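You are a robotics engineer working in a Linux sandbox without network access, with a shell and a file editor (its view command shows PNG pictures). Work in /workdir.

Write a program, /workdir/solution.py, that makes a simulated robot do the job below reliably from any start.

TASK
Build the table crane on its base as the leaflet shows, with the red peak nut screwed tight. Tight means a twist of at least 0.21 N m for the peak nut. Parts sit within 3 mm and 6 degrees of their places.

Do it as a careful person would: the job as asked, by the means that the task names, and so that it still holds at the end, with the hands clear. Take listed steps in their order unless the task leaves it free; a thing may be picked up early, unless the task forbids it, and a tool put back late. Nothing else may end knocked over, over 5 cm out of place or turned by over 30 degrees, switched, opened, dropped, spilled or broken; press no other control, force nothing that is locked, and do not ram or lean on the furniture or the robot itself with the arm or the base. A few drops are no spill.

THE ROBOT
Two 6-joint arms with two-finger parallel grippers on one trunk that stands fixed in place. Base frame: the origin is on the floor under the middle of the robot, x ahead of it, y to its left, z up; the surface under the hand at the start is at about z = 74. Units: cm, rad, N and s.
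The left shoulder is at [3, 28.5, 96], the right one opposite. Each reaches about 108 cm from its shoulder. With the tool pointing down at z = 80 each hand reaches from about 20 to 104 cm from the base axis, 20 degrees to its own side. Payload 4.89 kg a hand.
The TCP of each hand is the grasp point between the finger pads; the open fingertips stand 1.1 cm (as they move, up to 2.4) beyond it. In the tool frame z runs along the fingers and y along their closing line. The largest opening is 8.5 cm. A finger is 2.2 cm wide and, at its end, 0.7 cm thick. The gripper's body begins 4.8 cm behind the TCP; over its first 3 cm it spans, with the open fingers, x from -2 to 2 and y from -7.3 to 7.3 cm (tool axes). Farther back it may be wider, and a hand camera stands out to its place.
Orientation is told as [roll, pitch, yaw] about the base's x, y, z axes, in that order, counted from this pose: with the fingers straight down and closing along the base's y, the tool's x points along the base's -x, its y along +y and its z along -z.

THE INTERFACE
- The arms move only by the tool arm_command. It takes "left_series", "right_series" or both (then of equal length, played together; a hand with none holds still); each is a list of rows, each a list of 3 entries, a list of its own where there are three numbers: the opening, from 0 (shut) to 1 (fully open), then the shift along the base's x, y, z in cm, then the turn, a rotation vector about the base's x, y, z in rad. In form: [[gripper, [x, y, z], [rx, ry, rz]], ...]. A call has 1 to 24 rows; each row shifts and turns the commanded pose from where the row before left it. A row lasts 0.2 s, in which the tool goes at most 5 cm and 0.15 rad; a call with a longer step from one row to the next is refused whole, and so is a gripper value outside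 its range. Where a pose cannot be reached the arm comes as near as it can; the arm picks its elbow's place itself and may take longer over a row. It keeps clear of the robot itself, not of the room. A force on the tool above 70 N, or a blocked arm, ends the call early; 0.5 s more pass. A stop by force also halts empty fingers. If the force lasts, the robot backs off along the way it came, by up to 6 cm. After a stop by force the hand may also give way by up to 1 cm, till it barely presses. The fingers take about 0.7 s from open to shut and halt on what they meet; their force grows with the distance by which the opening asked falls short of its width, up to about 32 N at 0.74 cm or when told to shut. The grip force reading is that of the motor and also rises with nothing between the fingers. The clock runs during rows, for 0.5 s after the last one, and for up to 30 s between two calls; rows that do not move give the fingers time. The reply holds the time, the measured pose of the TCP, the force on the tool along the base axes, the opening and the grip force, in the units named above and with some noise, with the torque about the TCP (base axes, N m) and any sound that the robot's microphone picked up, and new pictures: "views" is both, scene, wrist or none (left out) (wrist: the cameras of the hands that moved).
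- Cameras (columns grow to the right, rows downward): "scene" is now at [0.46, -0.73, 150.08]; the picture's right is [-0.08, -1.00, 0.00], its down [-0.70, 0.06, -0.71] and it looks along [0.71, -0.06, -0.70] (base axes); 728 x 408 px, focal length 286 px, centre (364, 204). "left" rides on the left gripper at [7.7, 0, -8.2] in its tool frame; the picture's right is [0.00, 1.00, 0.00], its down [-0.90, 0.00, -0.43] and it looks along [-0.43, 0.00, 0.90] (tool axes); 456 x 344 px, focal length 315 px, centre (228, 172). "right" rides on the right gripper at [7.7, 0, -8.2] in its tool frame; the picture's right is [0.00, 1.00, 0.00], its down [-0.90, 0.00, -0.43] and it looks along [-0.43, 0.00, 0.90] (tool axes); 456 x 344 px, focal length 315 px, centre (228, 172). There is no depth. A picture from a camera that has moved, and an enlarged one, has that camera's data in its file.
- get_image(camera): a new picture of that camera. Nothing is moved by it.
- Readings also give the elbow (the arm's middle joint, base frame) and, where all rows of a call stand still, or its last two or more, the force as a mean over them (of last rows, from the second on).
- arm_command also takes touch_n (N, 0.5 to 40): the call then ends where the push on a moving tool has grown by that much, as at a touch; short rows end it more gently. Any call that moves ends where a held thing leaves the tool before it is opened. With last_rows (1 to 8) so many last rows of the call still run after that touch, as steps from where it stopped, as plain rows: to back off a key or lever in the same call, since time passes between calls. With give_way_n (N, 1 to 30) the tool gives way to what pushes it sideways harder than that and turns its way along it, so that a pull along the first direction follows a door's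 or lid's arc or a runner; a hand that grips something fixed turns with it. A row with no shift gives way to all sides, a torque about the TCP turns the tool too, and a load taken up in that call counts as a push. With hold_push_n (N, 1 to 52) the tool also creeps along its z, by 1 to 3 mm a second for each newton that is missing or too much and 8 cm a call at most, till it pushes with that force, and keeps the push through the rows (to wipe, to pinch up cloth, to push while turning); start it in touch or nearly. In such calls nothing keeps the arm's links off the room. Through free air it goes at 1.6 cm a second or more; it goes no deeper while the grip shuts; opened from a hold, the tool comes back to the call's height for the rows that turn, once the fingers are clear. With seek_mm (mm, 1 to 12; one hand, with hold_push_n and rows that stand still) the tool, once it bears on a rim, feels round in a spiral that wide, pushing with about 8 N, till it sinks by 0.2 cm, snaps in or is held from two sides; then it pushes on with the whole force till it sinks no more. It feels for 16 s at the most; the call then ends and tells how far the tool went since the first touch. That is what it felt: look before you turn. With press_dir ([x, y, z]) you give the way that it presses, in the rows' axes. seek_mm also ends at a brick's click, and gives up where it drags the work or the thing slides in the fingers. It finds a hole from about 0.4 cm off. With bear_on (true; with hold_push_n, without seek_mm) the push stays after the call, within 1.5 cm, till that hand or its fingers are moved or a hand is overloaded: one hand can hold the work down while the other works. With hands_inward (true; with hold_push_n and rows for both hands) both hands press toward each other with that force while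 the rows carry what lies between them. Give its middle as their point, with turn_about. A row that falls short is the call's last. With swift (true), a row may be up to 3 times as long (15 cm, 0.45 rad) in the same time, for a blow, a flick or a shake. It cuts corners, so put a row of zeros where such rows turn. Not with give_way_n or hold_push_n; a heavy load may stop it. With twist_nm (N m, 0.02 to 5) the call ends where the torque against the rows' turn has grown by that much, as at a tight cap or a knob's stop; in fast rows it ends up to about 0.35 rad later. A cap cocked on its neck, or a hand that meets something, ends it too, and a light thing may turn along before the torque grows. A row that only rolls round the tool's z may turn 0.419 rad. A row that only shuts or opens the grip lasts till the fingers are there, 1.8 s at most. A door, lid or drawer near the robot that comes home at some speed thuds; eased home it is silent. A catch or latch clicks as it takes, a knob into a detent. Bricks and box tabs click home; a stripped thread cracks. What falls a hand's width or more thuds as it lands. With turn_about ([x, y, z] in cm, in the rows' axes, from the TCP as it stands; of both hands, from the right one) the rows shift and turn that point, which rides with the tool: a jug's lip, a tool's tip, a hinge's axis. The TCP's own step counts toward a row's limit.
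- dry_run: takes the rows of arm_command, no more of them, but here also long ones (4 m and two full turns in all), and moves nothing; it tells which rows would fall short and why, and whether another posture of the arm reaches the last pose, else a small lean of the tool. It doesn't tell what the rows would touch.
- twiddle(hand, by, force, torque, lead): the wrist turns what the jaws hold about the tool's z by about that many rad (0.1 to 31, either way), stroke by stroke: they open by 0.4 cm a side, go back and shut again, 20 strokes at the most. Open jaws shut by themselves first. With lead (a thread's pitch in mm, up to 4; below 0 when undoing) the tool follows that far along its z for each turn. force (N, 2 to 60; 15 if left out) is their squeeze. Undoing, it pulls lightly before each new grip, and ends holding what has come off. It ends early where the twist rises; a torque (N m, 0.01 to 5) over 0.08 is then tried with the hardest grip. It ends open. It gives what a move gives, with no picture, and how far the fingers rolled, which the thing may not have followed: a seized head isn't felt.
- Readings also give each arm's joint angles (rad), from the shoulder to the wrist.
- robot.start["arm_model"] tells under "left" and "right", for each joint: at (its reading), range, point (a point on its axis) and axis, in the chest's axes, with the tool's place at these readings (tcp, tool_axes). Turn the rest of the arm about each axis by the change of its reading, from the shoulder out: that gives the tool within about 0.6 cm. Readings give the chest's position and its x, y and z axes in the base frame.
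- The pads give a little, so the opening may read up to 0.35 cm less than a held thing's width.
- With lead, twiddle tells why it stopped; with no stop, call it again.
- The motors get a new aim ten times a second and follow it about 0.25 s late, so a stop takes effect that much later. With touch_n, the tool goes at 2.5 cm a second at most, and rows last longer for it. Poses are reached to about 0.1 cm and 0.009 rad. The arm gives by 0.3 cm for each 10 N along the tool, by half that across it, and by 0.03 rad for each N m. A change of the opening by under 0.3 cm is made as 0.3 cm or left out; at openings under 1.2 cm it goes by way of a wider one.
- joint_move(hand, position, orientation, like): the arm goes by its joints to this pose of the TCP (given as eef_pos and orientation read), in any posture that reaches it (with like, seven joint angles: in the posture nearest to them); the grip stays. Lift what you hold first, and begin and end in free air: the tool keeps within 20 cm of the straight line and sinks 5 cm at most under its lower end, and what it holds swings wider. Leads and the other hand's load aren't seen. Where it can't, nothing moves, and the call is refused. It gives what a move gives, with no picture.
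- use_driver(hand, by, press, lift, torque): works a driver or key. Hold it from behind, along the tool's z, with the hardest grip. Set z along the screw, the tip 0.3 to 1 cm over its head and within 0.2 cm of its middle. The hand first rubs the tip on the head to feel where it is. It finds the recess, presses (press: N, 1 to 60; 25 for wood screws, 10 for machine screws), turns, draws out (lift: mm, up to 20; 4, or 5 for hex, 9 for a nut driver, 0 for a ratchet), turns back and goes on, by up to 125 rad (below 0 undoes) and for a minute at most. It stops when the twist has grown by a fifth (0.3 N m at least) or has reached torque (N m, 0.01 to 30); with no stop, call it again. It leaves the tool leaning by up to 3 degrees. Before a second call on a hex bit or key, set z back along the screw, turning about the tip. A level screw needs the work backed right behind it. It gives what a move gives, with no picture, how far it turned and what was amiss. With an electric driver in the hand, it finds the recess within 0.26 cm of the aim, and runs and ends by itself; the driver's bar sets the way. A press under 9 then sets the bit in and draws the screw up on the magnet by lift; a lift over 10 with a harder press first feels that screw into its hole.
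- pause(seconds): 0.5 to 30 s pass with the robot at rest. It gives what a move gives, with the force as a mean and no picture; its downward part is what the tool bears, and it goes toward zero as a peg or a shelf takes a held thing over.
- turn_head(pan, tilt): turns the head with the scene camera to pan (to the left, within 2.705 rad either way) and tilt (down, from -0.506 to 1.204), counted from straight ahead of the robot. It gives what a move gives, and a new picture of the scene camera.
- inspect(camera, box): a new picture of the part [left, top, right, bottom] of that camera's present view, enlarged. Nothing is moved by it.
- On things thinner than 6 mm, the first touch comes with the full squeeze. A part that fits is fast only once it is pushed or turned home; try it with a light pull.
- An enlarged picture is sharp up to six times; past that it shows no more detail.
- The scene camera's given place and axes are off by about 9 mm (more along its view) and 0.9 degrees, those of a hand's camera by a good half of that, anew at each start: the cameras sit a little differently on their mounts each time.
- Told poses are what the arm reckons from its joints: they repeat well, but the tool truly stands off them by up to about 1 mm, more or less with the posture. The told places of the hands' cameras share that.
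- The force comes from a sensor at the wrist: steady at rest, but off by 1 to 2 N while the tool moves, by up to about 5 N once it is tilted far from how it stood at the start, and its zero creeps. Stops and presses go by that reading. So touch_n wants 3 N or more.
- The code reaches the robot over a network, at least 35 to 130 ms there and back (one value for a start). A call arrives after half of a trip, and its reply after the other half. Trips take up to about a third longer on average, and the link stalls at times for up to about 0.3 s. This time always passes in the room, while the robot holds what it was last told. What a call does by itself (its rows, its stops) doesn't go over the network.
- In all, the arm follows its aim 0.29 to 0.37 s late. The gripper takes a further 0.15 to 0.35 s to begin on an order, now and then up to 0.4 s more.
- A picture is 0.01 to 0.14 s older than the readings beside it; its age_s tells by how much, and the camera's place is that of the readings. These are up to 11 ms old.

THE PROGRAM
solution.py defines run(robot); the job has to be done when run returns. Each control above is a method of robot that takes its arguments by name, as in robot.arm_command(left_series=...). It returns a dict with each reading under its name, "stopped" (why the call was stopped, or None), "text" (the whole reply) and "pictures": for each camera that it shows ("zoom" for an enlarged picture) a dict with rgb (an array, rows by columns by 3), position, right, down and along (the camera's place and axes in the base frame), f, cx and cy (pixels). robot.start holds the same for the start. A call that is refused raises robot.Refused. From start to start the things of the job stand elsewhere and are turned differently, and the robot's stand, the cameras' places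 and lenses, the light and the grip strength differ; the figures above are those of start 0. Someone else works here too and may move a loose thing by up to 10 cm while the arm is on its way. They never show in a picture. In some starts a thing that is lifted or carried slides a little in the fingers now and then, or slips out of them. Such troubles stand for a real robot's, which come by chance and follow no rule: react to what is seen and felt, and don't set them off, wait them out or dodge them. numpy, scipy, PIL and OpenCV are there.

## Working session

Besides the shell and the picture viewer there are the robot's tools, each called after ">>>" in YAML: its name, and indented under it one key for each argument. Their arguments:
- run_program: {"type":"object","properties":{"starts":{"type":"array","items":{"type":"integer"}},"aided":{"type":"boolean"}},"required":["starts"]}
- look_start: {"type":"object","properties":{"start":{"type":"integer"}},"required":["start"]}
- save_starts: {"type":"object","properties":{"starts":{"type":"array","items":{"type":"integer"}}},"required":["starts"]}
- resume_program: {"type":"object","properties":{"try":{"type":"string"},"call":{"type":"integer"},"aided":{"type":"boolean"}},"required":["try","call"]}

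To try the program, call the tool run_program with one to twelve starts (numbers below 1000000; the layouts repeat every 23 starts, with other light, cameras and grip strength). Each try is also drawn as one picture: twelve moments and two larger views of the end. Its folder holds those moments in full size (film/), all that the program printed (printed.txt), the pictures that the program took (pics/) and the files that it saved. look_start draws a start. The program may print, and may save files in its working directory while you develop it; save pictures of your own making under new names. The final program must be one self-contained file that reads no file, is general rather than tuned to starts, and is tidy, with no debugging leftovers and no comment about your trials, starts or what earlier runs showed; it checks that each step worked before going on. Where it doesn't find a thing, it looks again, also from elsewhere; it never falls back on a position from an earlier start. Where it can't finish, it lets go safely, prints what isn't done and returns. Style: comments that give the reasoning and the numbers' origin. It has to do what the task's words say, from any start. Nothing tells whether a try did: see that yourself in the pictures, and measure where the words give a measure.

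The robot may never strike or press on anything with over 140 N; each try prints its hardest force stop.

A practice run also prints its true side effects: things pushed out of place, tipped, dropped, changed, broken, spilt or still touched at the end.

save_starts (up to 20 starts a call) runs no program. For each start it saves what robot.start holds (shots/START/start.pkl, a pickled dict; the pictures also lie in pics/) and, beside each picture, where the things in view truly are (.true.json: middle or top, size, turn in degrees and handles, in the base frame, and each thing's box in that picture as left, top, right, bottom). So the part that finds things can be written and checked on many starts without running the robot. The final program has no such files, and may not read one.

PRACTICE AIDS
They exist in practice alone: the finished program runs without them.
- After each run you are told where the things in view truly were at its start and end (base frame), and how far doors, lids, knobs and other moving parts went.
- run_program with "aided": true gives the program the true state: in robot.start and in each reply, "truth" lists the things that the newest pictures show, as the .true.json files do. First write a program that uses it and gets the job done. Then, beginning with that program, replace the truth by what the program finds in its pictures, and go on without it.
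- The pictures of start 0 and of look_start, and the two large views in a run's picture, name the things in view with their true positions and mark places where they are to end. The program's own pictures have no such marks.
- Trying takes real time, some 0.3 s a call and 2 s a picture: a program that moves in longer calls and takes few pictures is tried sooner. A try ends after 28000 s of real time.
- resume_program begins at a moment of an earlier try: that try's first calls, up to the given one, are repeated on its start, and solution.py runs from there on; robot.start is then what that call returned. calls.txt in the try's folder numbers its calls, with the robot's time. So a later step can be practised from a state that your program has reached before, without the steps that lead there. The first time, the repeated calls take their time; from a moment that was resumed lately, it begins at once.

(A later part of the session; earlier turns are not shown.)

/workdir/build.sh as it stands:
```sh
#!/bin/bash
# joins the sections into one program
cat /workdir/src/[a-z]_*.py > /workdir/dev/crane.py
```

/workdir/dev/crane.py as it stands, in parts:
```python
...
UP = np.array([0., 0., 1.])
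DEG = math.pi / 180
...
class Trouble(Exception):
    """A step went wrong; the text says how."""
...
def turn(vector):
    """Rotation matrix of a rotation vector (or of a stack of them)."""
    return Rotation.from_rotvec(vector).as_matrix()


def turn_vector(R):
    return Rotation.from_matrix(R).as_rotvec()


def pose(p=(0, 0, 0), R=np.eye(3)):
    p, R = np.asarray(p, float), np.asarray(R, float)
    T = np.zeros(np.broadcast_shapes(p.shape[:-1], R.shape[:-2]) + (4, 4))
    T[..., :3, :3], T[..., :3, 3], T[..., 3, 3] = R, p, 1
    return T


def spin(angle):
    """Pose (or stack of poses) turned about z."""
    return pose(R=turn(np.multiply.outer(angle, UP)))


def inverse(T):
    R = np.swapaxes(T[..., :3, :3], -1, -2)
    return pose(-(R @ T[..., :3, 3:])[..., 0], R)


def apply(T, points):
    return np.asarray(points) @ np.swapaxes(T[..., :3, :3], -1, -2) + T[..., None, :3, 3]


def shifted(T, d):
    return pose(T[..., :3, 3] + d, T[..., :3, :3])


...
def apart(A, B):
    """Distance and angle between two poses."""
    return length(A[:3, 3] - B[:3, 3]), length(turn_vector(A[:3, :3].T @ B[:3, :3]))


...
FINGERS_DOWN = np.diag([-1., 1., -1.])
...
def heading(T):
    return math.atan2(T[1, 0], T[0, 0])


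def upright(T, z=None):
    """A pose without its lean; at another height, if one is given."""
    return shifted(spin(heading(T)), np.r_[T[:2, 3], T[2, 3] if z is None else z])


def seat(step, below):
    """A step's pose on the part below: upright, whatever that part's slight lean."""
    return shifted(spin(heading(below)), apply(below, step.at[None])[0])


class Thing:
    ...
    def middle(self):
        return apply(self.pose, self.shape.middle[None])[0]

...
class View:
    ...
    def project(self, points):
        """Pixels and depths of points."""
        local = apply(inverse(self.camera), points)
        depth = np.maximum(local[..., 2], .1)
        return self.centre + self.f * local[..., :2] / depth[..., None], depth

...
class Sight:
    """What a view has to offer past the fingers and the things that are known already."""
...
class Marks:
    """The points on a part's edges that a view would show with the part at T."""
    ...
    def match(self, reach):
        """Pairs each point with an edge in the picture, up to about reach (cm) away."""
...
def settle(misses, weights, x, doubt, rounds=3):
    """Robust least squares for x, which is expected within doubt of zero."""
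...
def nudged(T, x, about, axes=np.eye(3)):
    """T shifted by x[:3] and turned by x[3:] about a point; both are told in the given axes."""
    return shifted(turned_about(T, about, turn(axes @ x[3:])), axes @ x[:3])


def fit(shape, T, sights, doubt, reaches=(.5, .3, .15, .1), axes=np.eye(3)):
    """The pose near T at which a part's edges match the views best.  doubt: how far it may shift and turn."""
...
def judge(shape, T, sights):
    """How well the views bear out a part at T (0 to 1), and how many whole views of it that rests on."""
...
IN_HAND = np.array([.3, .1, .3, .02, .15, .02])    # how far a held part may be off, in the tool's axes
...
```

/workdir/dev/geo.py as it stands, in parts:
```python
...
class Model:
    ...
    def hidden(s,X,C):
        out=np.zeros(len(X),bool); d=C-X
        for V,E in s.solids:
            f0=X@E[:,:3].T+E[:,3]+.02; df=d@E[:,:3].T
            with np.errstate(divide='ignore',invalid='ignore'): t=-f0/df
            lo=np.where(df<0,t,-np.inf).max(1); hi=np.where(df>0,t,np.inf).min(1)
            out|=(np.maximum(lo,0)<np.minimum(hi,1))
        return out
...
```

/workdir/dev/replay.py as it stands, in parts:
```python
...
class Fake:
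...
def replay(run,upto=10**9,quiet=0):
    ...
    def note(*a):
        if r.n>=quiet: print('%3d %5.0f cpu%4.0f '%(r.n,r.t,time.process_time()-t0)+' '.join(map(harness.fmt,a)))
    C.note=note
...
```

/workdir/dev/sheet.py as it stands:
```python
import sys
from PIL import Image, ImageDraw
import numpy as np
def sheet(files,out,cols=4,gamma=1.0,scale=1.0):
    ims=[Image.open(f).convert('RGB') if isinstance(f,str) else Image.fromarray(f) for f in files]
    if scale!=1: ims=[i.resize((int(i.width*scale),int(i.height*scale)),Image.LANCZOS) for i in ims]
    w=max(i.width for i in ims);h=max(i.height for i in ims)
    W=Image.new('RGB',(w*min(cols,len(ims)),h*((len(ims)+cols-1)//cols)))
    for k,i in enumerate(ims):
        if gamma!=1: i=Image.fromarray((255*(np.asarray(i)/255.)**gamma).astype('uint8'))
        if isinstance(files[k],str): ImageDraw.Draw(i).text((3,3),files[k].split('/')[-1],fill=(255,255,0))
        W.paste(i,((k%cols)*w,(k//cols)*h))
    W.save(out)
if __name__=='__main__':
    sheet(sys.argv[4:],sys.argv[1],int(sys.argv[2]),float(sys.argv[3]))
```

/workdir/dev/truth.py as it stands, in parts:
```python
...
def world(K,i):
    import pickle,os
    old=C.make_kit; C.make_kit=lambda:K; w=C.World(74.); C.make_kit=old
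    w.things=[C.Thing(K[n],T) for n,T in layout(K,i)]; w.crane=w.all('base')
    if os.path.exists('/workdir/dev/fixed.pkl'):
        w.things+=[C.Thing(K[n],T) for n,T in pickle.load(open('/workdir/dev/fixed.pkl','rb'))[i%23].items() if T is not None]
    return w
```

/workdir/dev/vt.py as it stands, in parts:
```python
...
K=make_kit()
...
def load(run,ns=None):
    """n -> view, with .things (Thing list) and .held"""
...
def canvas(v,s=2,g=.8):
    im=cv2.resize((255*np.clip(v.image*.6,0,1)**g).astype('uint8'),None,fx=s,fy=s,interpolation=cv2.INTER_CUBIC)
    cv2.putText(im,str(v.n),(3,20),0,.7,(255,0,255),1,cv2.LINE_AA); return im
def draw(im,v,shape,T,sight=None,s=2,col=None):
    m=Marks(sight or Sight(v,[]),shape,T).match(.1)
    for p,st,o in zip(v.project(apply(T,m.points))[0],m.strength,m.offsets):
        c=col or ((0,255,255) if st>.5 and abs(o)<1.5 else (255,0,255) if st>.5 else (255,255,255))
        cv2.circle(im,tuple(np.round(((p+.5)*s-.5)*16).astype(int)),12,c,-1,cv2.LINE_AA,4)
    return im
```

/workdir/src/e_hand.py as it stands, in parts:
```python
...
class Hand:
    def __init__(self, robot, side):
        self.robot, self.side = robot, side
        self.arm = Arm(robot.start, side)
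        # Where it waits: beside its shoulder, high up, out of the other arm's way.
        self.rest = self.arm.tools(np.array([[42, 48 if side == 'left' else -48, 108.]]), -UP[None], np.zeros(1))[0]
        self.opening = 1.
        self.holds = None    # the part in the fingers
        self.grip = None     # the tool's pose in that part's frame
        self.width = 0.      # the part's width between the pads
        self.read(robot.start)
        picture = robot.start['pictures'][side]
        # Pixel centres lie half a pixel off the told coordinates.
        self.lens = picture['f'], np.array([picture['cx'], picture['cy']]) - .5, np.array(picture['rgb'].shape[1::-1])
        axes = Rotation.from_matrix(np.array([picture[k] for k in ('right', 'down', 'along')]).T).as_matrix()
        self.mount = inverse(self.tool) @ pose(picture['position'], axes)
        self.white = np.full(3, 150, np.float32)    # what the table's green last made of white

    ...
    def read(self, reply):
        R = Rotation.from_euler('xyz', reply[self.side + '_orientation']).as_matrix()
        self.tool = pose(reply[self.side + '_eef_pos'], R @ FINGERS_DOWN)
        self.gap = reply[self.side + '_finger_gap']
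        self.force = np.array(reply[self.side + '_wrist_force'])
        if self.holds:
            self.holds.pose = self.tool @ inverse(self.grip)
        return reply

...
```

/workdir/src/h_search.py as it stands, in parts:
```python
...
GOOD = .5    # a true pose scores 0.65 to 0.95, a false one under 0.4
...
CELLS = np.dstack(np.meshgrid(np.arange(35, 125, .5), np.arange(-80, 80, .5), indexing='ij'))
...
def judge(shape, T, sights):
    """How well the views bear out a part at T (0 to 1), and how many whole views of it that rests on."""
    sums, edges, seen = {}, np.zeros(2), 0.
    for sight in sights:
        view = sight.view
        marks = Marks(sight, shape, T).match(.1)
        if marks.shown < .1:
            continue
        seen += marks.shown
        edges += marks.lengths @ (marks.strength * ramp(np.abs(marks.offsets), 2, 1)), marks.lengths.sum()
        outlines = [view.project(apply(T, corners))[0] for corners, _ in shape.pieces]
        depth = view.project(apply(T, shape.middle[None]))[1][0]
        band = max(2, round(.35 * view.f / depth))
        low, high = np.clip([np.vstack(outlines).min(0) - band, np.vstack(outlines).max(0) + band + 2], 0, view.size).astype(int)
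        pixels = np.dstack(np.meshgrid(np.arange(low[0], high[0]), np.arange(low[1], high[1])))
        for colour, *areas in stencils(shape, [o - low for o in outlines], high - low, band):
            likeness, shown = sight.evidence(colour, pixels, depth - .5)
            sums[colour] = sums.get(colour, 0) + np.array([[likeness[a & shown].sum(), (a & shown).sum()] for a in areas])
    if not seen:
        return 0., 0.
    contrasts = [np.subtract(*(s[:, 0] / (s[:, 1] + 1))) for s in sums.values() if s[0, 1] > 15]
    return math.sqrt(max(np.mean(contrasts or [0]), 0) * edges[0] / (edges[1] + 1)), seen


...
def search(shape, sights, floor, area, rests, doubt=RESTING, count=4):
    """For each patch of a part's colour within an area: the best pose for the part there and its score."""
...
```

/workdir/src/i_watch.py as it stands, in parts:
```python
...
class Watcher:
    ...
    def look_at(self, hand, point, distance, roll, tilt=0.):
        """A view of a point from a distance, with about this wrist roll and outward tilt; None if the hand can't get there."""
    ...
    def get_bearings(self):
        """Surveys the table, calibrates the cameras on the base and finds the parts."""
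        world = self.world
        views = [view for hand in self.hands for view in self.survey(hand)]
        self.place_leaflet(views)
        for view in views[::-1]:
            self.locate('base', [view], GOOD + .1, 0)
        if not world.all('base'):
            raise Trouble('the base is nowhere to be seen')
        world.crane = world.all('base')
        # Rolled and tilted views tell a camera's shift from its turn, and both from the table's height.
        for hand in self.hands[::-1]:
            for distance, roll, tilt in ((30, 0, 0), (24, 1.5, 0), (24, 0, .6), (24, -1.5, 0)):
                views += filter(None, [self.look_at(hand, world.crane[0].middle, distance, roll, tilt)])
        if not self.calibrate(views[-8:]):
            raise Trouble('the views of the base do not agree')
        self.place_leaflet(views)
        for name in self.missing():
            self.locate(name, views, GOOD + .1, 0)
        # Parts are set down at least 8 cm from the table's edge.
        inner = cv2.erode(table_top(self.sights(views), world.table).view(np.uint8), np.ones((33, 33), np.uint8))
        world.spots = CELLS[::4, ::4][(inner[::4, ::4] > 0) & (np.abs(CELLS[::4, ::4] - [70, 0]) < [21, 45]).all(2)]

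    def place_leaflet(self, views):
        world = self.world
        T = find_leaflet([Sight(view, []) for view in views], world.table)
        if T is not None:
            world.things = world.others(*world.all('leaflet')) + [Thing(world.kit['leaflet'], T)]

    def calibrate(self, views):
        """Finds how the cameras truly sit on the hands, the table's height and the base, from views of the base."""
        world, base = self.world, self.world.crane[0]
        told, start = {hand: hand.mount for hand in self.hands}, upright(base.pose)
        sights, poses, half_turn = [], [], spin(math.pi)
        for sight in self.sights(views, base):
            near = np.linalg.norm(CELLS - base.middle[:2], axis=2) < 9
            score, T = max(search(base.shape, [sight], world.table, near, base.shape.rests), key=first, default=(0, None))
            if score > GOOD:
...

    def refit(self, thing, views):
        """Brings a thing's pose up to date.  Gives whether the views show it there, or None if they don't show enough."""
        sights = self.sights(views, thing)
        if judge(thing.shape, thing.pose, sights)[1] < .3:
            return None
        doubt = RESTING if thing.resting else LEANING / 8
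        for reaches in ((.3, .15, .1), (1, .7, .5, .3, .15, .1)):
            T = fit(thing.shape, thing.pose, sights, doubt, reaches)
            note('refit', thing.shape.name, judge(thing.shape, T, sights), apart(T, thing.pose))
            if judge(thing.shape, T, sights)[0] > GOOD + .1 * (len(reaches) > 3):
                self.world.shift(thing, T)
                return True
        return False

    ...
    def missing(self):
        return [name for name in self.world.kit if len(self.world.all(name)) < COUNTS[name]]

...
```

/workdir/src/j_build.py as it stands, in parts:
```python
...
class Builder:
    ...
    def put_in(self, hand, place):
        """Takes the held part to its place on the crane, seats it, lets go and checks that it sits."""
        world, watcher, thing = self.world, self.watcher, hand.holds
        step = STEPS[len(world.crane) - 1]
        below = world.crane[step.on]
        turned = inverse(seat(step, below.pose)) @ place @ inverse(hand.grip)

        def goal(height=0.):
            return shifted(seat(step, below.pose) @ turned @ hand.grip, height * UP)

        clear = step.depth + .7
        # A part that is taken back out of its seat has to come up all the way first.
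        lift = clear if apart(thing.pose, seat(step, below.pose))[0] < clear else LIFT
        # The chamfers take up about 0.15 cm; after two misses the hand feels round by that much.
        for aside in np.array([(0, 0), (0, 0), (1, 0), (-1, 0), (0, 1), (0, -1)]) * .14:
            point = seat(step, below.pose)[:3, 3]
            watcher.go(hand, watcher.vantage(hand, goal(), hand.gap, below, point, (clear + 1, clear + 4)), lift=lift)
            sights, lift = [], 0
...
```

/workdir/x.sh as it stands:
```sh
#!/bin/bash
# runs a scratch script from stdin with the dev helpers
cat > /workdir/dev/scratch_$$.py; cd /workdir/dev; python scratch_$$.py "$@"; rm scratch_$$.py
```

View /workdir/pics/o.png

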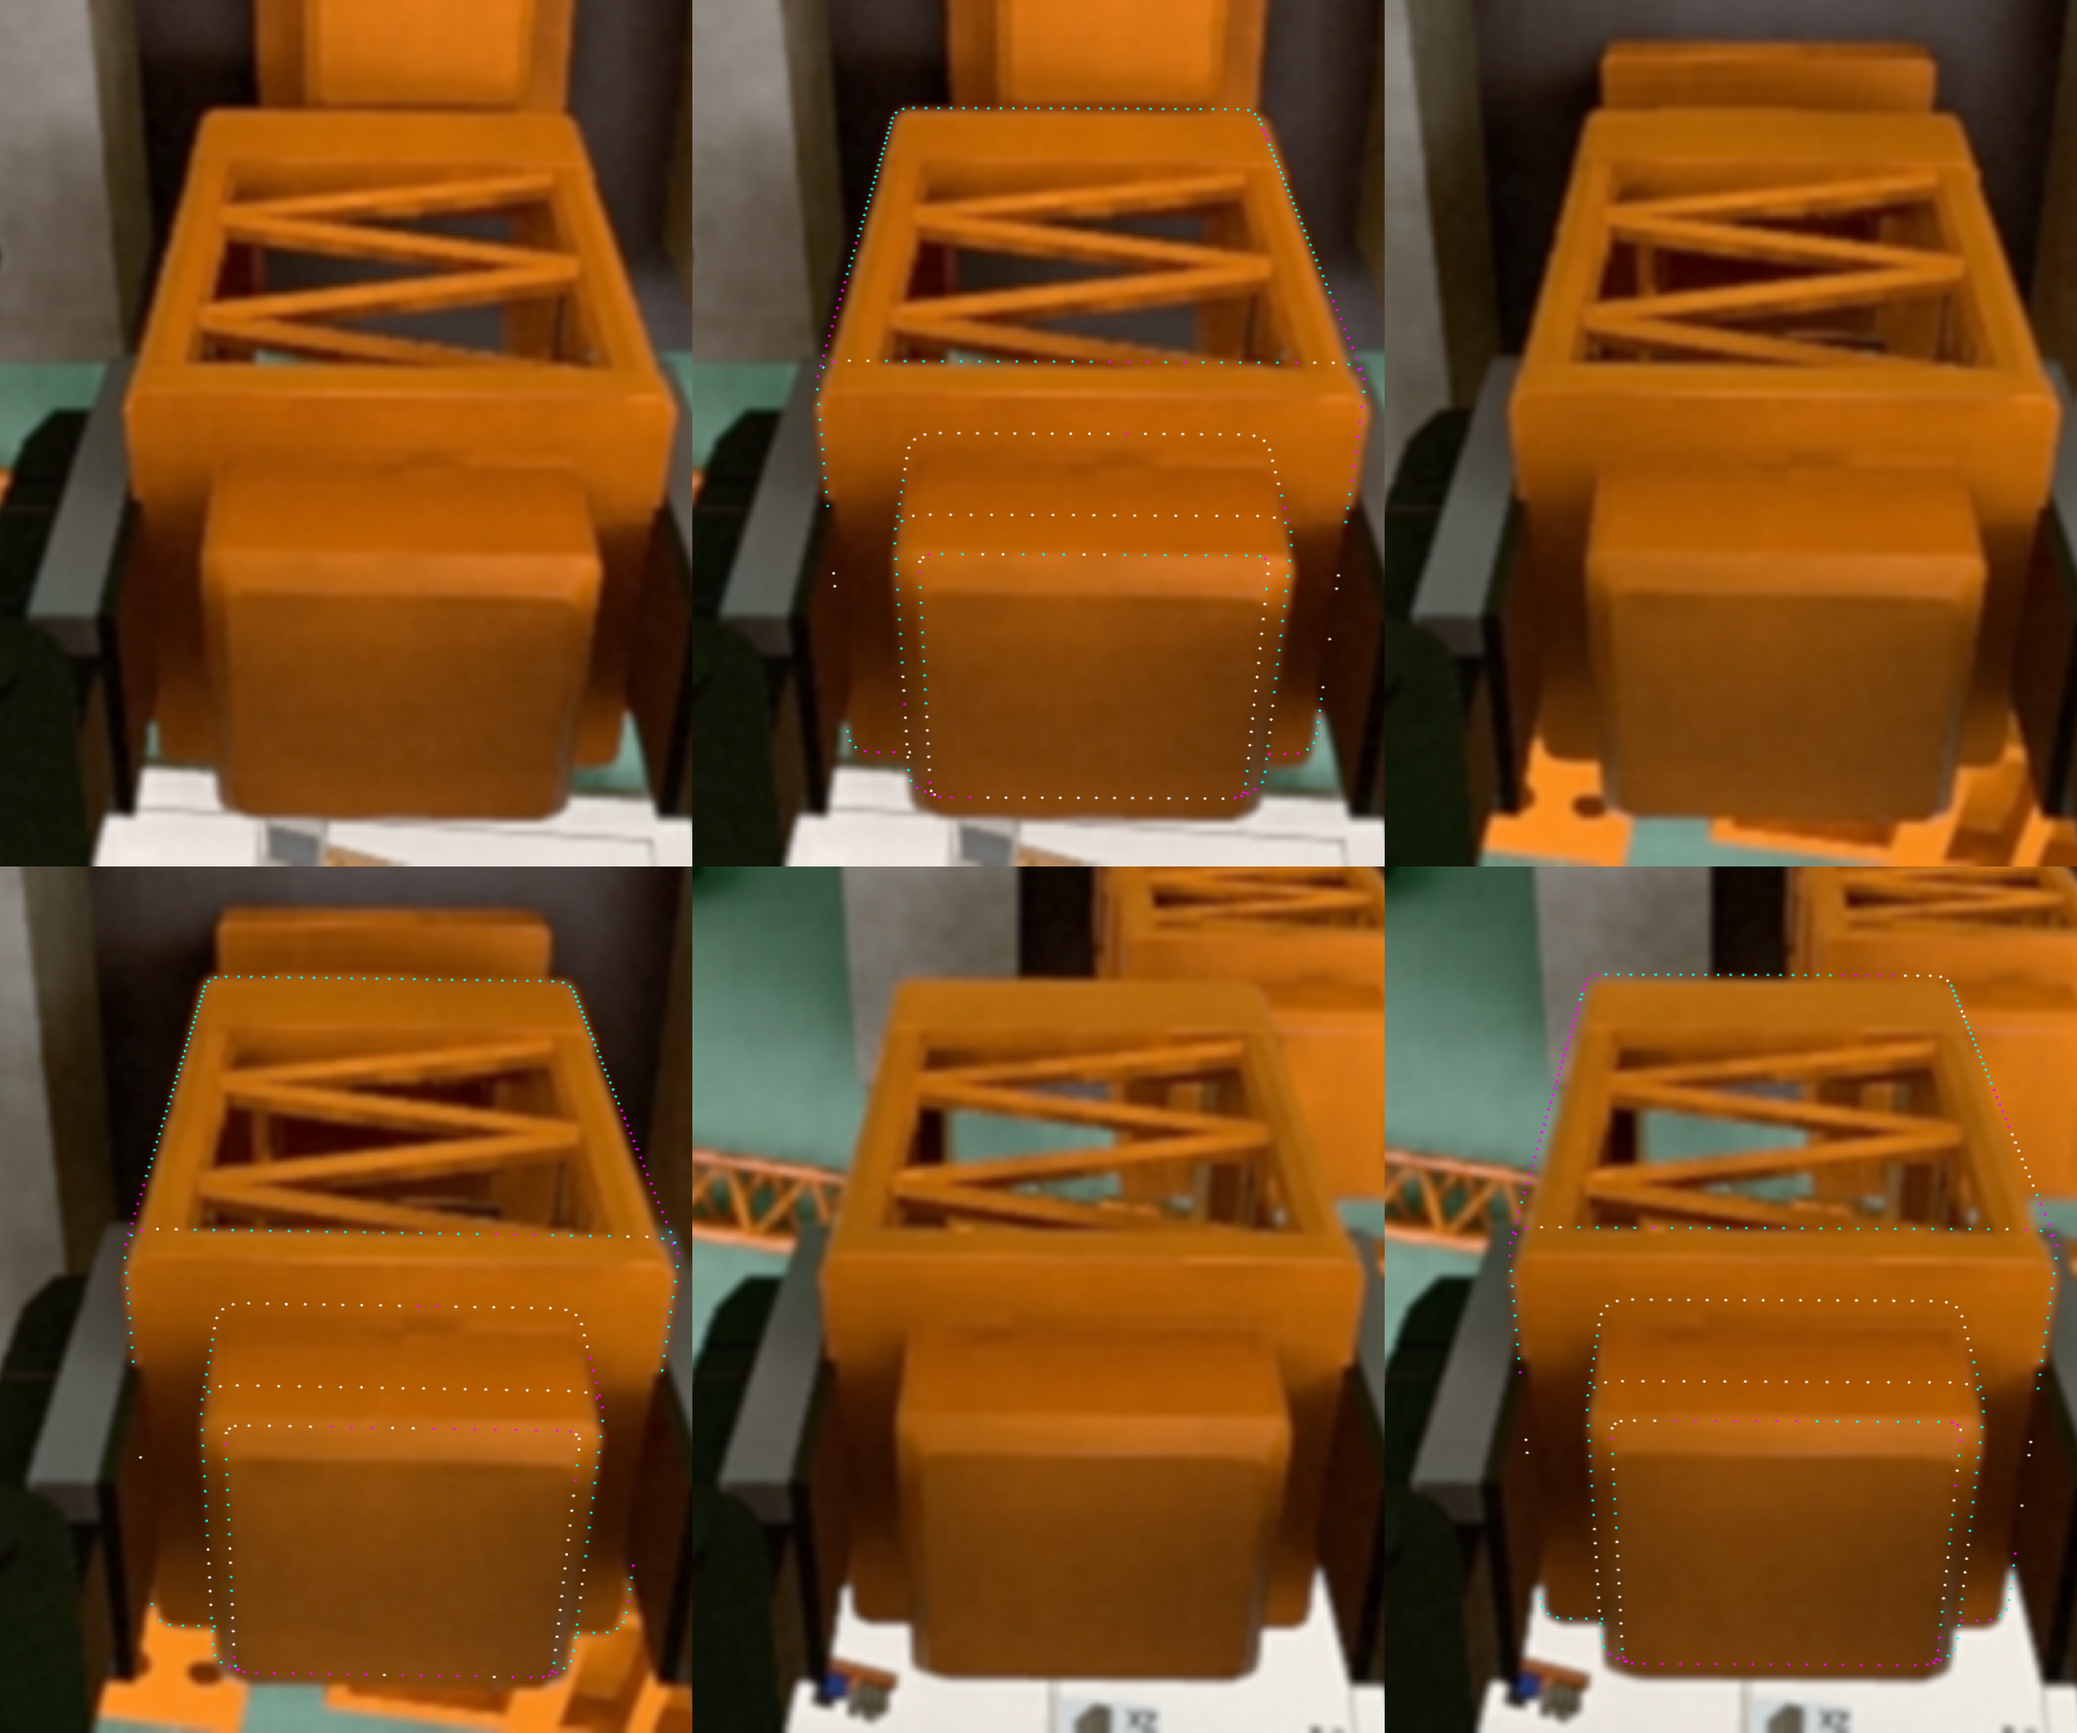

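```bash
cd /workdir && ./x.sh <<'EOF'
from vt import *
V=load('013',range(1,112))
last=V[110]
things=V[38].things
print([(t.shape.name,t.pose[:3,3],round(heading(t.pose)/DEG,1)) for t in things if t.shape.name in('base','mast')])
for side in('left','right'):
    vs=[v for v in V.values() if v.hand.side==side]
    m0=[v for v in V.values() if v.hand.side==side and v.n>40][0].hand.mount.copy()
    print(side,m0[:3,3],turn_vector(m0[:3,:3]))
    # all static things in the first 35 calls + base later
    items=[]
    for v in vs:
        v.hand.mount=m0
        th=things if v.n<=38 else v.things
        for k,t in enumerate(things):
            if t.shape.name in('base','slab','mast','cab','counterweight') and (v.n<=38 or t.shape.name=='base'):
                me=t if v.n<=38 else [x for x in th if x.shape.name=='base'][0]
                s=Sight(v,[x for x in th if x is not me])
                m=Marks(s,t.shape,t.pose)
                if m.shown>.4: items.append((v,k,s))
    ks=sorted({k for _,k,_ in items}); print(len(items),[things[k].shape.name for k in ks])
    f0,c0=vs[0].f,vs[0].centre.copy()
    for free in (0,1,2):
        x=np.zeros(11+3*len(ks))
        def poses(x): return {k:nudged(upright(things[k].pose,74+x[10]),np.r_[x[11+3*i:13+3*i],0,0,0,x[13+3*i]],things[k].pose[:3,3]) for i,k in enumerate(ks)}
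        def misses(x):
            M=m0@pose(x[:3],turn(x[3:6])); P=poses(x); out=[]
            for (v,k,s),m in zip(items,marks):
                v.hand.mount=M; v.f=f0*(1+x[6]); v.centre=c0+100*x[7:9]
                px=v.project(apply(P[k],m.points))[0]; d=(px-v.centre)/v.f
                px=v.centre+v.f*d*(1+x[9]*(d**2).sum(1,keepdims=True))
                out.append(((px-m.spots)*m.normals).sum(1)/.6)
            return np.concatenate(out)
        doubt=np.r_[[1]*3,[.05]*3,[1e-6,.05,.05][free],[[1e-6,1e-6,.1][free]]*2,[1e-6,.1,.1][free],1,[1,1,.1]*len(ks)]
        for it in range(3):
            P=poses(x); marks=[Marks(s,things[k].shape,P[k]).match(.2) for v,k,s in items]
            w=np.concatenate([m.weights for m in marks]); x=settle(misses,w,x,doubt); r=misses(x)
        print(free,'mount',x[:3],x[3:6]/DEG,'f,c,k',x[6:10],'table',x[10],'res',np.median(np.abs(r[w>.1]))*.6)
        P=poses(x); print('   ',[(things[k].shape.name[:4],P[k][:2,3]) for k in ks[:5]])
        for v in vs: v.f=f0; v.centre=c0; v.hand.mount=m0
EOF
```

```text
[('base', array([81.042, -1.212, 74.059]), -81.9), ('mast', array([ 78.362, -36.816,  74.017]), 8.7), ('mast', array([ 67.448, -26.8  ,  74.011]), 74.2), ('mast', array([ 76.492, -29.229,  74.027]), 30.8)]
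left [ 7.788  0.51  -8.155] [-0.357 -0.349  1.537]
40 ['base', 'slab', 'slab', 'slab', 'slab', 'cab', 'counterweight', 'counterweight']
0 mount [-0.034 -0.032  0.074] [-0.171  0.121 -0.14 ] f,c,k [ 0. -0.  0. -0.] table 0.05204412624629092 res 0.23501608713318167
    [('base', array([81.111, -1.235])), ('slab', array([80.948, 28.558])), ('slab', array([83.299, 14.918])), ('slab', array([ 63.832, -12.959])), ('slab', array([67.164, -2.713]))]
1 mount [-0.028 -0.029  0.045] [-0.17   0.107 -0.142] f,c,k [ 0.002  0.     0.    -0.001] table 0.05606782174582837 res 0.23033293466259366
    [('base', array([81.111, -1.234])), ('slab', array([80.95 , 28.542])), ('slab', array([83.299, 14.915])), ('slab', array([ 63.837, -12.953])), ('slab', array([67.165, -2.714]))]
2 mount [-0.027 -0.028  0.038] [-0.24   0.108 -0.142] f,c,k [ 0.002  0.     0.004 -0.001] table 0.055211663532045624 res 0.23058028186824095
    [('base', array([81.112, -1.234])), ('slab', array([80.95 , 28.538])), ('slab', array([83.299, 14.914])), ('slab', array([ 63.835, -12.949])), ('slab', array([67.167, -2.712]))]
right [ 7.716 -0.4   -8.554] [-0.346 -0.349  1.539]
48 ['base', 'mast', 'mast', 'mast', 'slab', 'slab', 'slab', 'slab', 'cab', 'counterweight', 'counterweight']
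0 mount [-0.018 -0.338  0.116] [-0.45   0.13  -0.256] f,c,k [-0.  0.  0. -0.] table -0.1507310244949563 res 0.28683406636675346
    [('base', array([81.002, -1.163])), ('mast', array([ 78.392, -36.664])), ('mast', array([ 67.559, -26.729])), ('mast', array([ 76.547, -29.168])), ('slab', array([80.819, 28.616]))]
1 mount [-0.017 -0.339  0.142] [-0.449  0.126 -0.253] f,c,k [-0.001  0.     0.    -0.001] table -0.15229065139262982 res 0.28667549538374676
    [('base', array([81.003, -1.163])), ('mast', array([ 78.391, -36.674])), ('mast', array([ 67.55, -26.74])), ('mast', array([ 76.544, -29.176])), ('slab', array([80.831, 28.642]))]
2 mount [-0.011 -0.339  0.147] [-0.488  0.196 -0.248] f,c,k [-0.001  0.005  0.002 -0.001] table -0.15357393058454133 res 0.2873707049612447
    [('base', array([81.003, -1.162])), ('mast', array([ 78.391, -36.68 ])), ('mast', array([ 67.555, -26.735])), ('mast', array([ 76.544, -29.178])), ('slab', array([80.848, 28.666]))]
```

```bash
cd /workdir && ./x.sh <<'EOF'
from vt import *
for run in('013','012'):
  V=load(run,range(1,39))
  base=K['base']; T0=pose([81.06,-1.2,74],spin(-81.9*DEG)[:3,:3])
  for side in('left','right'):
    vs=[v for v in V.values() if v.hand.side==side and v.n<36]
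    told=vs[0].hand.mount.copy()
    for use in (vs[4:],vs):
        for v in use: v.hand.mount=told
        S=[Sight(v,[]) for v in use]
        P=[fit(base,T0,[s],[2,2,2,.03,.03,.1],(2,1.5,1,.5,.3,.15,.1)) for s in S]
        sc=[judge(base,T,[s]) for T,s in zip(P,S)]
        keep=[i for i,(a,b) in enumerate(sc) if a>.55 and b>.4]; S=[S[i] for i in keep]; P=[P[i] for i in keep]
        x=np.zeros(10); doubt=np.r_[[.7]*3,[.015]*3,2,2,1,.1]
        def misses(y):
            M=told@pose(y[:3],turn(y[3:6]))
            for s in S: s.view.hand.mount=M
            return np.concatenate([m.misses(nudged(T0,np.r_[y[6:9],0,0,y[9]],T0[:3,3])) for m in marks])
        for blurs in((20,4,1),(.6,),(.6,),(.6,)):
            marks=[Marks(s,base,T).match(.12) for s,T in zip(S,P)]
            for blur in blurs:
                for m in marks: m.blur=blur
                x=settle(misses,np.concatenate([m.weights for m in marks])*blur**2,x,doubt)
            r=misses(x); P=[nudged(T0,np.r_[x[6:9],0,0,x[9]],T0[:3,3])]*len(S)
        M=S[0].view.hand.mount
        print(run,side,len(S),M[:3,3],turn_vector(M[:3,:3])/DEG,'base',P[0][:3,3],'res %.2f'%(np.median(np.abs(r))*.6))
for m0,x in((pose([7.788,.51,-8.155],turn([-0.357,-0.349,1.537])),[-0.034,-0.032,0.074,-0.171,0.121,-0.14]),(pose([7.716,-.4,-8.554],turn([-0.346,-0.349,1.539])),[-0.018,-0.338,0.116,-0.45,0.13,-0.256])):
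    M=m0@pose(x[:3],turn(np.array(x[3:])*DEG)); print('gold',M[:3,3],turn_vector(M[:3,:3])/DEG)
EOF
```

```text
013 left 4 [ 7.796  0.561 -8.031] [-20.58  -20.201  88.146] base [81.098 -1.242 74.04 ] res 0.27
013 left 6 [ 7.794  0.488 -8.035] [-20.662 -20.074  87.876] base [81.101 -1.239 74.045] res 0.31
013 right 4 [ 7.935 -0.513 -8.32 ] [-20.349 -20.085  87.825] base [80.999 -1.152 73.869] res 0.31
013 right 6 [ 7.937 -0.488 -8.322] [-20.321 -20.125  87.93 ] base [80.999 -1.154 73.871] res 0.30
012 left 4 [ 7.773  0.452 -8.097] [-20.642 -19.987  87.818] base [81.1   -1.241 74.079] res 0.27
012 left 6 [ 7.783  0.483 -8.077] [-20.623 -20.073  87.872] base [81.101 -1.242 74.077] res 0.30
012 right 4 [ 8.005 -0.472 -8.332] [-20.445 -20.275  87.952] base [80.995 -1.158 73.917] res 0.30
012 right 6 [ 7.975 -0.484 -8.368] [-20.377 -20.189  87.841] base [80.993 -1.158 73.924] res 0.32
gold [ 7.784  0.476 -8.074] [-20.649 -20.053  87.878]
gold [ 7.972 -0.419 -8.304] [-20.218 -20.277  87.841]
```

```bash
cd /workdir && python - <<'EOF'
p='/workdir/src/i_watch.py'; s=open(p).read()
old=s[s.index("        # Rolled and tilted views tell"):s.index("        self.place_leaflet(views)\n        for name in self.missing():")]
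new='''        base, seen_at = world.crane[0], {}
        for hand in self.hands[::-1]:
            seen_at[hand] = self.calibrate(hand, views)
        # Each arm's told poses are off by up to 1 mm; the mean of the two is taken as true.
        base.pose = pose(np.mean([T[:3, 3] for T in seen_at.values()], 0), seen_at[hand][:3, :3])
        world.table = base.pose[2, 3]
        for hand in self.hands:
            hand.offset = base.pose[:3, 3] - seen_at[hand][:3, 3]
            hand.tool = shifted(hand.tool, hand.offset)
        for view in views:
            view.tool = shifted(view.tool, view.hand.offset)
        # Only the stripe tells the front from the back, and a single view may have had it hidden.
        sights = self.sights(views, base)
        base.pose = max((base.pose, base.pose @ spin(math.pi)), key=lambda T: judge(base.shape, T, sights)[0])
'''
s=s.replace(old,new)
old=s[s.index("    def calibrate(self, views):"):s.index("    def refit(self")]
new='''    def calibrate(self, hand, views):
        """Finds how a camera truly sits on its hand, from new views of the base.  Gives the base's pose as this hand sees it."""
        base = self.world.crane[0]
        told, start, sights, poses = hand.mount, upright(base.pose), [], []
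        # Rolled and tilted views tell the camera's shift from its turn, and both from the table's height.
        for distance, roll, tilt in ((30, 0, 0), (24, 1.5, 0), (24, 0, .6), (24, -1.5, 0), (34, .8, .3), (34, -.8, .3)):
            view = self.look_at(hand, base.middle, distance, roll, tilt) if len(sights) < 4 else None
            if view:
                views.append(view)
                sight = Sight(view, [])
                near = np.linalg.norm(CELLS - base.middle[:2], axis=2) < 9
                score, T = max(search(base.shape, [sight], start[2, 3], near, base.shape.rests), key=first, default=(0, None))
                if score > GOOD:
                    T = min(T, T @ spin(math.pi), key=lambda T: apart(T, start)[1])
                    sights.append(sight)
                    poses.append(fit(base.shape, T, [sight], [1, 1, 1, .02, .02, .1]))

        def adopt(y):
            hand.mount = told @ pose(y[:3], turn(y[3:6]))
            return nudged(start, np.r_[y[6:9], 0, 0, y[9]], start[:3, 3])

        def misses(y):
            T = adopt(y)
            return np.concatenate([m.misses(T) for m in marks])

        if len(sights) >= 3:
            # The mount is told to within about 0.5 cm and 0.5 degrees.
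            x, doubt = np.zeros(10), np.array([.7, .7, .7, .015, .015, .015, 2, 2, 1, .1])
            # First each view's edges are matched by its own fit, then by the one that all share.
            for blurs in ((20, 4, 1), (.6,), (.6,), (.6,)):
                marks = [Marks(sight, base.shape, T).match(.12) for sight, T in zip(sights, poses)]
                for blur in blurs:
                    for m in marks:
                        m.blur = blur
                    x = settle(misses, np.concatenate([m.weights for m in marks]) * blur ** 2, x, doubt)
                poses = [adopt(x)] * len(sights)
            note('calibrated', hand.side, x, len(sights), judge(base.shape, poses[0], sights))
            if judge(base.shape, poses[0], sights)[0] > GOOD:
                return poses[0]
        raise Trouble('the %s hand\\'s views of the base do not agree' % hand.side)

'''
s=s.replace(old,new)
open(p,'w').write(s)
p='/workdir/src/e_hand.py'; s=open(p).read()
s=s.replace("        self.read(robot.start)\n","        self.offset = np.zeros(3)    # from its told position to the true one\n        self.read(robot.start)\n")
s=s.replace("pose(reply[self.side + '_eef_pos'], R @ FINGERS_DOWN)","pose(reply[self.side + '_eef_pos'] + self.offset, R @ FINGERS_DOWN)")
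open(p,'w').write(s)
p='/workdir/src/j_build.py'; s=open(p).read()
s=s.replace("""        turned = inverse(seat(step, below.pose)) @ place @ inverse(hand.grip)

        def goal(height=0.):
            return shifted(seat(step, below.pose) @ turned @ hand.grip, height * UP)
""","""        # Of the part's poses that are alike, the one that will match its seat is kept.
        hand.grip = inverse(seat(step, below.pose)) @ place
        thing.pose = hand.tool @ inverse(hand.grip)

        def goal(height=0.):
            return shifted(seat(step, below.pose) @ hand.grip, height * UP)
""").replace("seat(step, below.pose) @ turned","seat(step, below.pose)")
open(p,'w').write(s)
p='/workdir/src/h_search.py'; s=open(p).read()
s=s.replace("    return math.sqrt(max(np.mean(contrasts or [0]), 0) * edges[0] / (edges[1] + 1)), seen","    judge.last = np.mean(contrasts or [0]), edges[0] / (edges[1] + 1)\n    return math.sqrt(max(np.mean(contrasts or [0]), 0) * edges[0] / (edges[1] + 1)), seen")
open(p,'w').write(s)
p='/workdir/dev/replay.py'; s=open(p).read()
s=s.replace("' '.join(map(harness.fmt,a)))","' '.join(map(harness.fmt,a)),harness.fmt(getattr(C.judge,'last',())) if a[0] in('built','seated','in hand','refit') else '')")
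open(p,'w').write(s)
EOF
./build.sh && python dev/replay.py 013 55 | cut -c1-170
```

```text
 18    23 cpu   1 found base 0.79 [80.77 -1.03 74.51] 1.99 0 
 26    36 cpu   6 calibrated right [-0.46 -0.18 -0.31 -0.01 0.00 -0.01 0.25 -0.12 -0.04 0.01] 4 [0.84 4.00] 
 35    55 cpu  12 calibrated left [0.60 -0.16 0.02 -0.01 0.01 -0.00 0.35 -0.21 0.13 0.01] 4 [0.86 3.98] 
 35    55 cpu  13 found mast 0.87 [78.45 -36.68 76.88] 0.63 0 
 35    55 cpu  13 found mast 0.86 [67.61 -26.70 76.92] 0.35 0 
 35    55 cpu  13 found mast 0.87 [76.59 -29.16 76.92] 0.21 0 
 35    55 cpu  14 found jib 0.88 [92.77 -5.79 74.80] 0.23 0 
 35    55 cpu  15 found deck 0.72 [81.85 -15.56 75.54] 0.52 0 
 35    55 cpu  16 found stand 0.82 [84.53 -31.78 76.54] 0.49 0 
 35    55 cpu  16 found slab 0.92 [80.88 28.48 74.77] 0.31 0 
 35    55 cpu  16 found slab 0.93 [83.30 14.92 74.75] 0.32 0 
 35    55 cpu  16 found slab 0.95 [63.71 -12.89 74.81] 1.30 0 
 35    55 cpu  17 found slab 0.95 [67.07 -2.67 74.73] 0.42 0 
 35    55 cpu  17 found cab 0.83 [87.12 -25.22 75.43] 0.47 0 
 35    55 cpu  17 found winch 0.78 [74.35 15.47 75.23] 0.34 0 
 35    55 cpu  18 found nut 0.78 [65.51 -35.58 75.29] 100.19 0 
 35    55 cpu  18 found hook 0.85 [91.87 -39.36 75.31] 80.33 0 
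 35    55 cpu  18 found counterweight 0.91 [99.92 16.08 75.51] 0.73 0 
 35    55 cpu  19 found counterweight 0.91 [93.67 16.77 75.39] 0.64 0 
 35    55 cpu  21 move right slab True 0.39 0.00 0.42 
 38    80 cpu  21 refit slab [0.97 1.00] [0.09 0.00] [0.95 0.99]
 39    83 cpu  21 at pick None [0.14 0.02 0.25] 
 40    85 cpu  21 gap 3.59 3.60 
 42    88 cpu  21 in hand slab 0.70 1 [0.13 -0.04 0.25] [-0.67 -0.81 -0.14] 3.59 [0.49 0.99]
 42    88 cpu  21 built base 0.84 0.64 [0.03 0.01 0.00] [0.02 -0.00 0.40] [0.87 0.81]
 44    90 cpu  21 in hand slab 0.67 1 [0.00 -0.00 -0.01] [0.00 -0.11 0.00] 3.59 [0.46 0.98]
 44    90 cpu  21 built base 0.84 1.22 [0.00 0.01 -0.00] [-0.05 0.02 0.01] [0.86 0.83]
 45    91 cpu  21 above [-0.03 -0.04 3.40] 
 47    97 cpu  21 push 3 stopped in row 11 (right hand): the force on the [-0.00 -0.06 0.00] [0.50 0.20 0.30] 
 48   100 cpu  21 push 12 stopped in row 7 (right hand): the force on the  [-0.01 -0.05 0.00] [0.20 0.50 0.20] 
 51   103 cpu  21 built base 0.84 0.84 [-0.00 -0.01 0.00] [-0.14 0.04 -0.01] [0.83 0.84]
 51   103 cpu  21 seated slab 0.48 0.93 [0.02 -0.02 0.05] [-0.32 -0.03 0.02] [0.25 0.91]
 55   111 cpu  21 built base 0.82 2.40 [-0.00 -0.02 -0.00] [-0.02 -0.07 -0.09] [0.82 0.82]
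 55   111 cpu  21 seated slab 0.70 2.80 [0.00 -0.00 0.03] [-0.23 0.14 0.09] [0.54 0.91]
 55   111 cpu  21 move right slab True 0.40 0.00 1.30 
END end
```

```bash
cd /workdir && cat > dev/g13.py <<'EOF'
from vt import *
GM={'left':pose([7.79,.48,-8.06],turn(np.array([-20.65,-20.06,87.88])*DEG)),'right':pose([7.96,-.46,-8.32],turn(np.array([-20.3,-20.2,87.88])*DEG))}
OFF={'left':np.array([-.05,.04,-.05]),'right':np.array([.05,-.04,.12])}
def load13(ns):
    V=load('013',ns)
    for v in V.values():
        v.hand.mount=GM[v.hand.side]; v.tool=shifted(v.tool,OFF[v.hand.side])
        if v.held: v.held.pose=shifted(v.held.pose,OFF[v.hand.side])
    return V
EOF
./x.sh <<'EOF'
from g13 import *
V=load13(range(36,330))
prev=None
for n,v in V.items():
    if v.held:
        if prev is None: G=inverse(v.tool)@v.held.pose
        T0=v.tool@G; S=[Sight(v,[])]; sh=v.held.shape
        T=fit(sh,T0,S,IN_HAND,(.4,.25,.15,.08),v.tool[:3,:3]); ch=inverse(v.tool)@T@inverse(G)
        j=judge(sh,T,S)
        print(n,sh.name,'%.2f %.2f'%j,'col %.2f edge %.2f'%judge.last,ch[:3,3].round(2),(turn_vector(ch[:3,:3])/DEG).round(1))
    prev=v.held
EOF
```

```text
42 slab 0.70 0.86 col 0.50 edge 0.99 [ 0.15 -0.01  0.24] [-0.6 -0.8 -0.1]
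44 slab 0.68 0.86 col 0.47 edge 0.99 [ 0.15 -0.01  0.24] [-0.4 -1.  -0.1]
61 slab 0.81 0.87 col 0.67 edge 0.99 [0.12 0.01 0.21] [ 0.1 -0.4  0. ]
63 slab 0.84 0.87 col 0.73 edge 0.97 [0.12 0.   0.21] [ 0.  -0.5  0. ]
81 slab 0.76 0.87 col 0.61 edge 0.96 [-0.02  0.01  0.09] [ 0.2 -0.4  0. ]
83 slab 0.75 0.87 col 0.60 edge 0.93 [-0.02  0.01  0.08] [-0.1 -0.4  0. ]
99 slab 0.78 0.87 col 0.62 edge 0.98 [-0.06  0.01  0.09] [ 0.1 -0.2 -0.2]
101 slab 0.74 0.86 col 0.56 edge 0.98 [-0.06  0.    0.1 ] [-0.  -0.2 -0.2]
114 mast 0.70 0.92 col 0.66 edge 0.76 [-0.02 -0.    0.11] [-0.5  2.1 -0.1]
116 mast 0.45 0.91 col 0.26 edge 0.76 [-0.02 -0.01  0.11] [-0.5  2.2  0.1]
122 mast 0.64 0.91 col 0.55 edge 0.75 [-0.02 -0.01  0.11] [-0.4  2.1  0.1]
124 mast 0.78 0.92 col 0.87 edge 0.69 [-0.03 -0.    0.12] [-0.6  2.1 -0.2]
135 mast 0.69 0.91 col 0.64 edge 0.75 [-0.11  0.    0.16] [ 0.   2.6 -0.2]
137 mast 0.62 0.91 col 0.52 edge 0.74 [-0.12  0.    0.17] [ 0.   2.7 -0.2]
143 mast 0.67 0.91 col 0.59 edge 0.76 [-0.12 -0.    0.16] [-0.   2.7 -0.1]
145 mast 0.55 0.91 col 0.42 edge 0.73 [-0.13  0.    0.18] [-0.1  2.8 -0.3]
157 mast 0.67 0.91 col 0.61 edge 0.74 [-0.01  0.    0.23] [-0.1  1.8 -0.1]
159 mast 0.67 0.90 col 0.64 edge 0.70 [-0.02  0.    0.24] [ 0.1  1.9 -0.1]
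171 mast 0.67 0.91 col 0.59 edge 0.75 [-0.06  0.    0.21] [-0.5  1.8  0.1]
173 mast 0.75 0.90 col 0.73 edge 0.77 [-0.07 -0.    0.21] [-0.2  1.9  0.1]
185 deck 0.62 0.78 col 0.91 edge 0.43 [-0.01 -0.01  0.2 ] [-0.6  0.3 -0.1]
187 deck 0.62 0.77 col 0.88 edge 0.43 [-0.04 -0.01  0.14] [-0.6  2.3 -0.2]
200 jib 0.75 0.57 col 0.87 edge 0.64 [0.02 0.01 0.15] [ 0.1 -1.  -0.4]
213 jib 0.73 0.41 col 0.85 edge 0.63 [-0.03  0.03  0.01] [-0.1  0.6 -0.1]
215 jib 0.73 0.41 col 0.84 edge 0.64 [-0.02  0.01 -0.01] [-0.4  0.7 -0. ]
221 jib 0.73 0.41 col 0.83 edge 0.65 [ 0.   -0.02 -0.03] [-1.2  0.8  0.1]
223 jib 0.72 0.41 col 0.80 edge 0.65 [-0.05 -0.03  0.03] [-1.3  0.6  0.1]
237 nut 0.81 0.81 col 0.71 edge 0.92 [-0.24  0.03  0.24] [ 0.8  1.  -0.7]
248 nut 0.76 0.78 col 0.79 edge 0.73 [0.07 0.02 0.25] [ 0.2 -0.5  0.1]
250 nut 0.76 0.79 col 0.80 edge 0.72 [0.07 0.02 0.25] [ 0.3 -0.3  0.2]
300 hook 0.85 0.88 col 0.93 edge 0.77 [ 0.07 -0.02  0.26] [-0.2 -0.2  0.1]
302 hook 0.86 0.88 col 0.93 edge 0.79 [ 0.04 -0.02  0.34] [-0.3 -0.8  0.1]
323 hook 0.62 0.87 col 0.88 edge 0.43 [ 0.04 -0.01  0.18] [-0.2  3.5 -0.3]
```

```bash
cd /workdir && ./x.sh <<'EOF' && echo ok
from g13 import *
V=load13([124,185,213,323,248,200])
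ims=[]
for n,v in V.items():
    S=[Sight(v,[])]; sh=v.held.shape
    T=fit(sh,v.held.pose,S,IN_HAND,(.4,.25,.15,.08),v.tool[:3,:3]) if n!=124 else None
    if n==124:
        w=load13([114])[114]; T=fit(sh,v.tool@inverse(w.tool)@w.held.pose,S,IN_HAND*[1,1,1,.01,.001,.01],(.4,.25,.15,.08),v.tool[:3,:3])
    ims.append(draw(canvas(v,3,.6),v,sh,T,s=3)[330:1032,360:1010].copy())
sheet(ims,'/workdir/pics/o.png',3)
EOF
```

```text
ok
```

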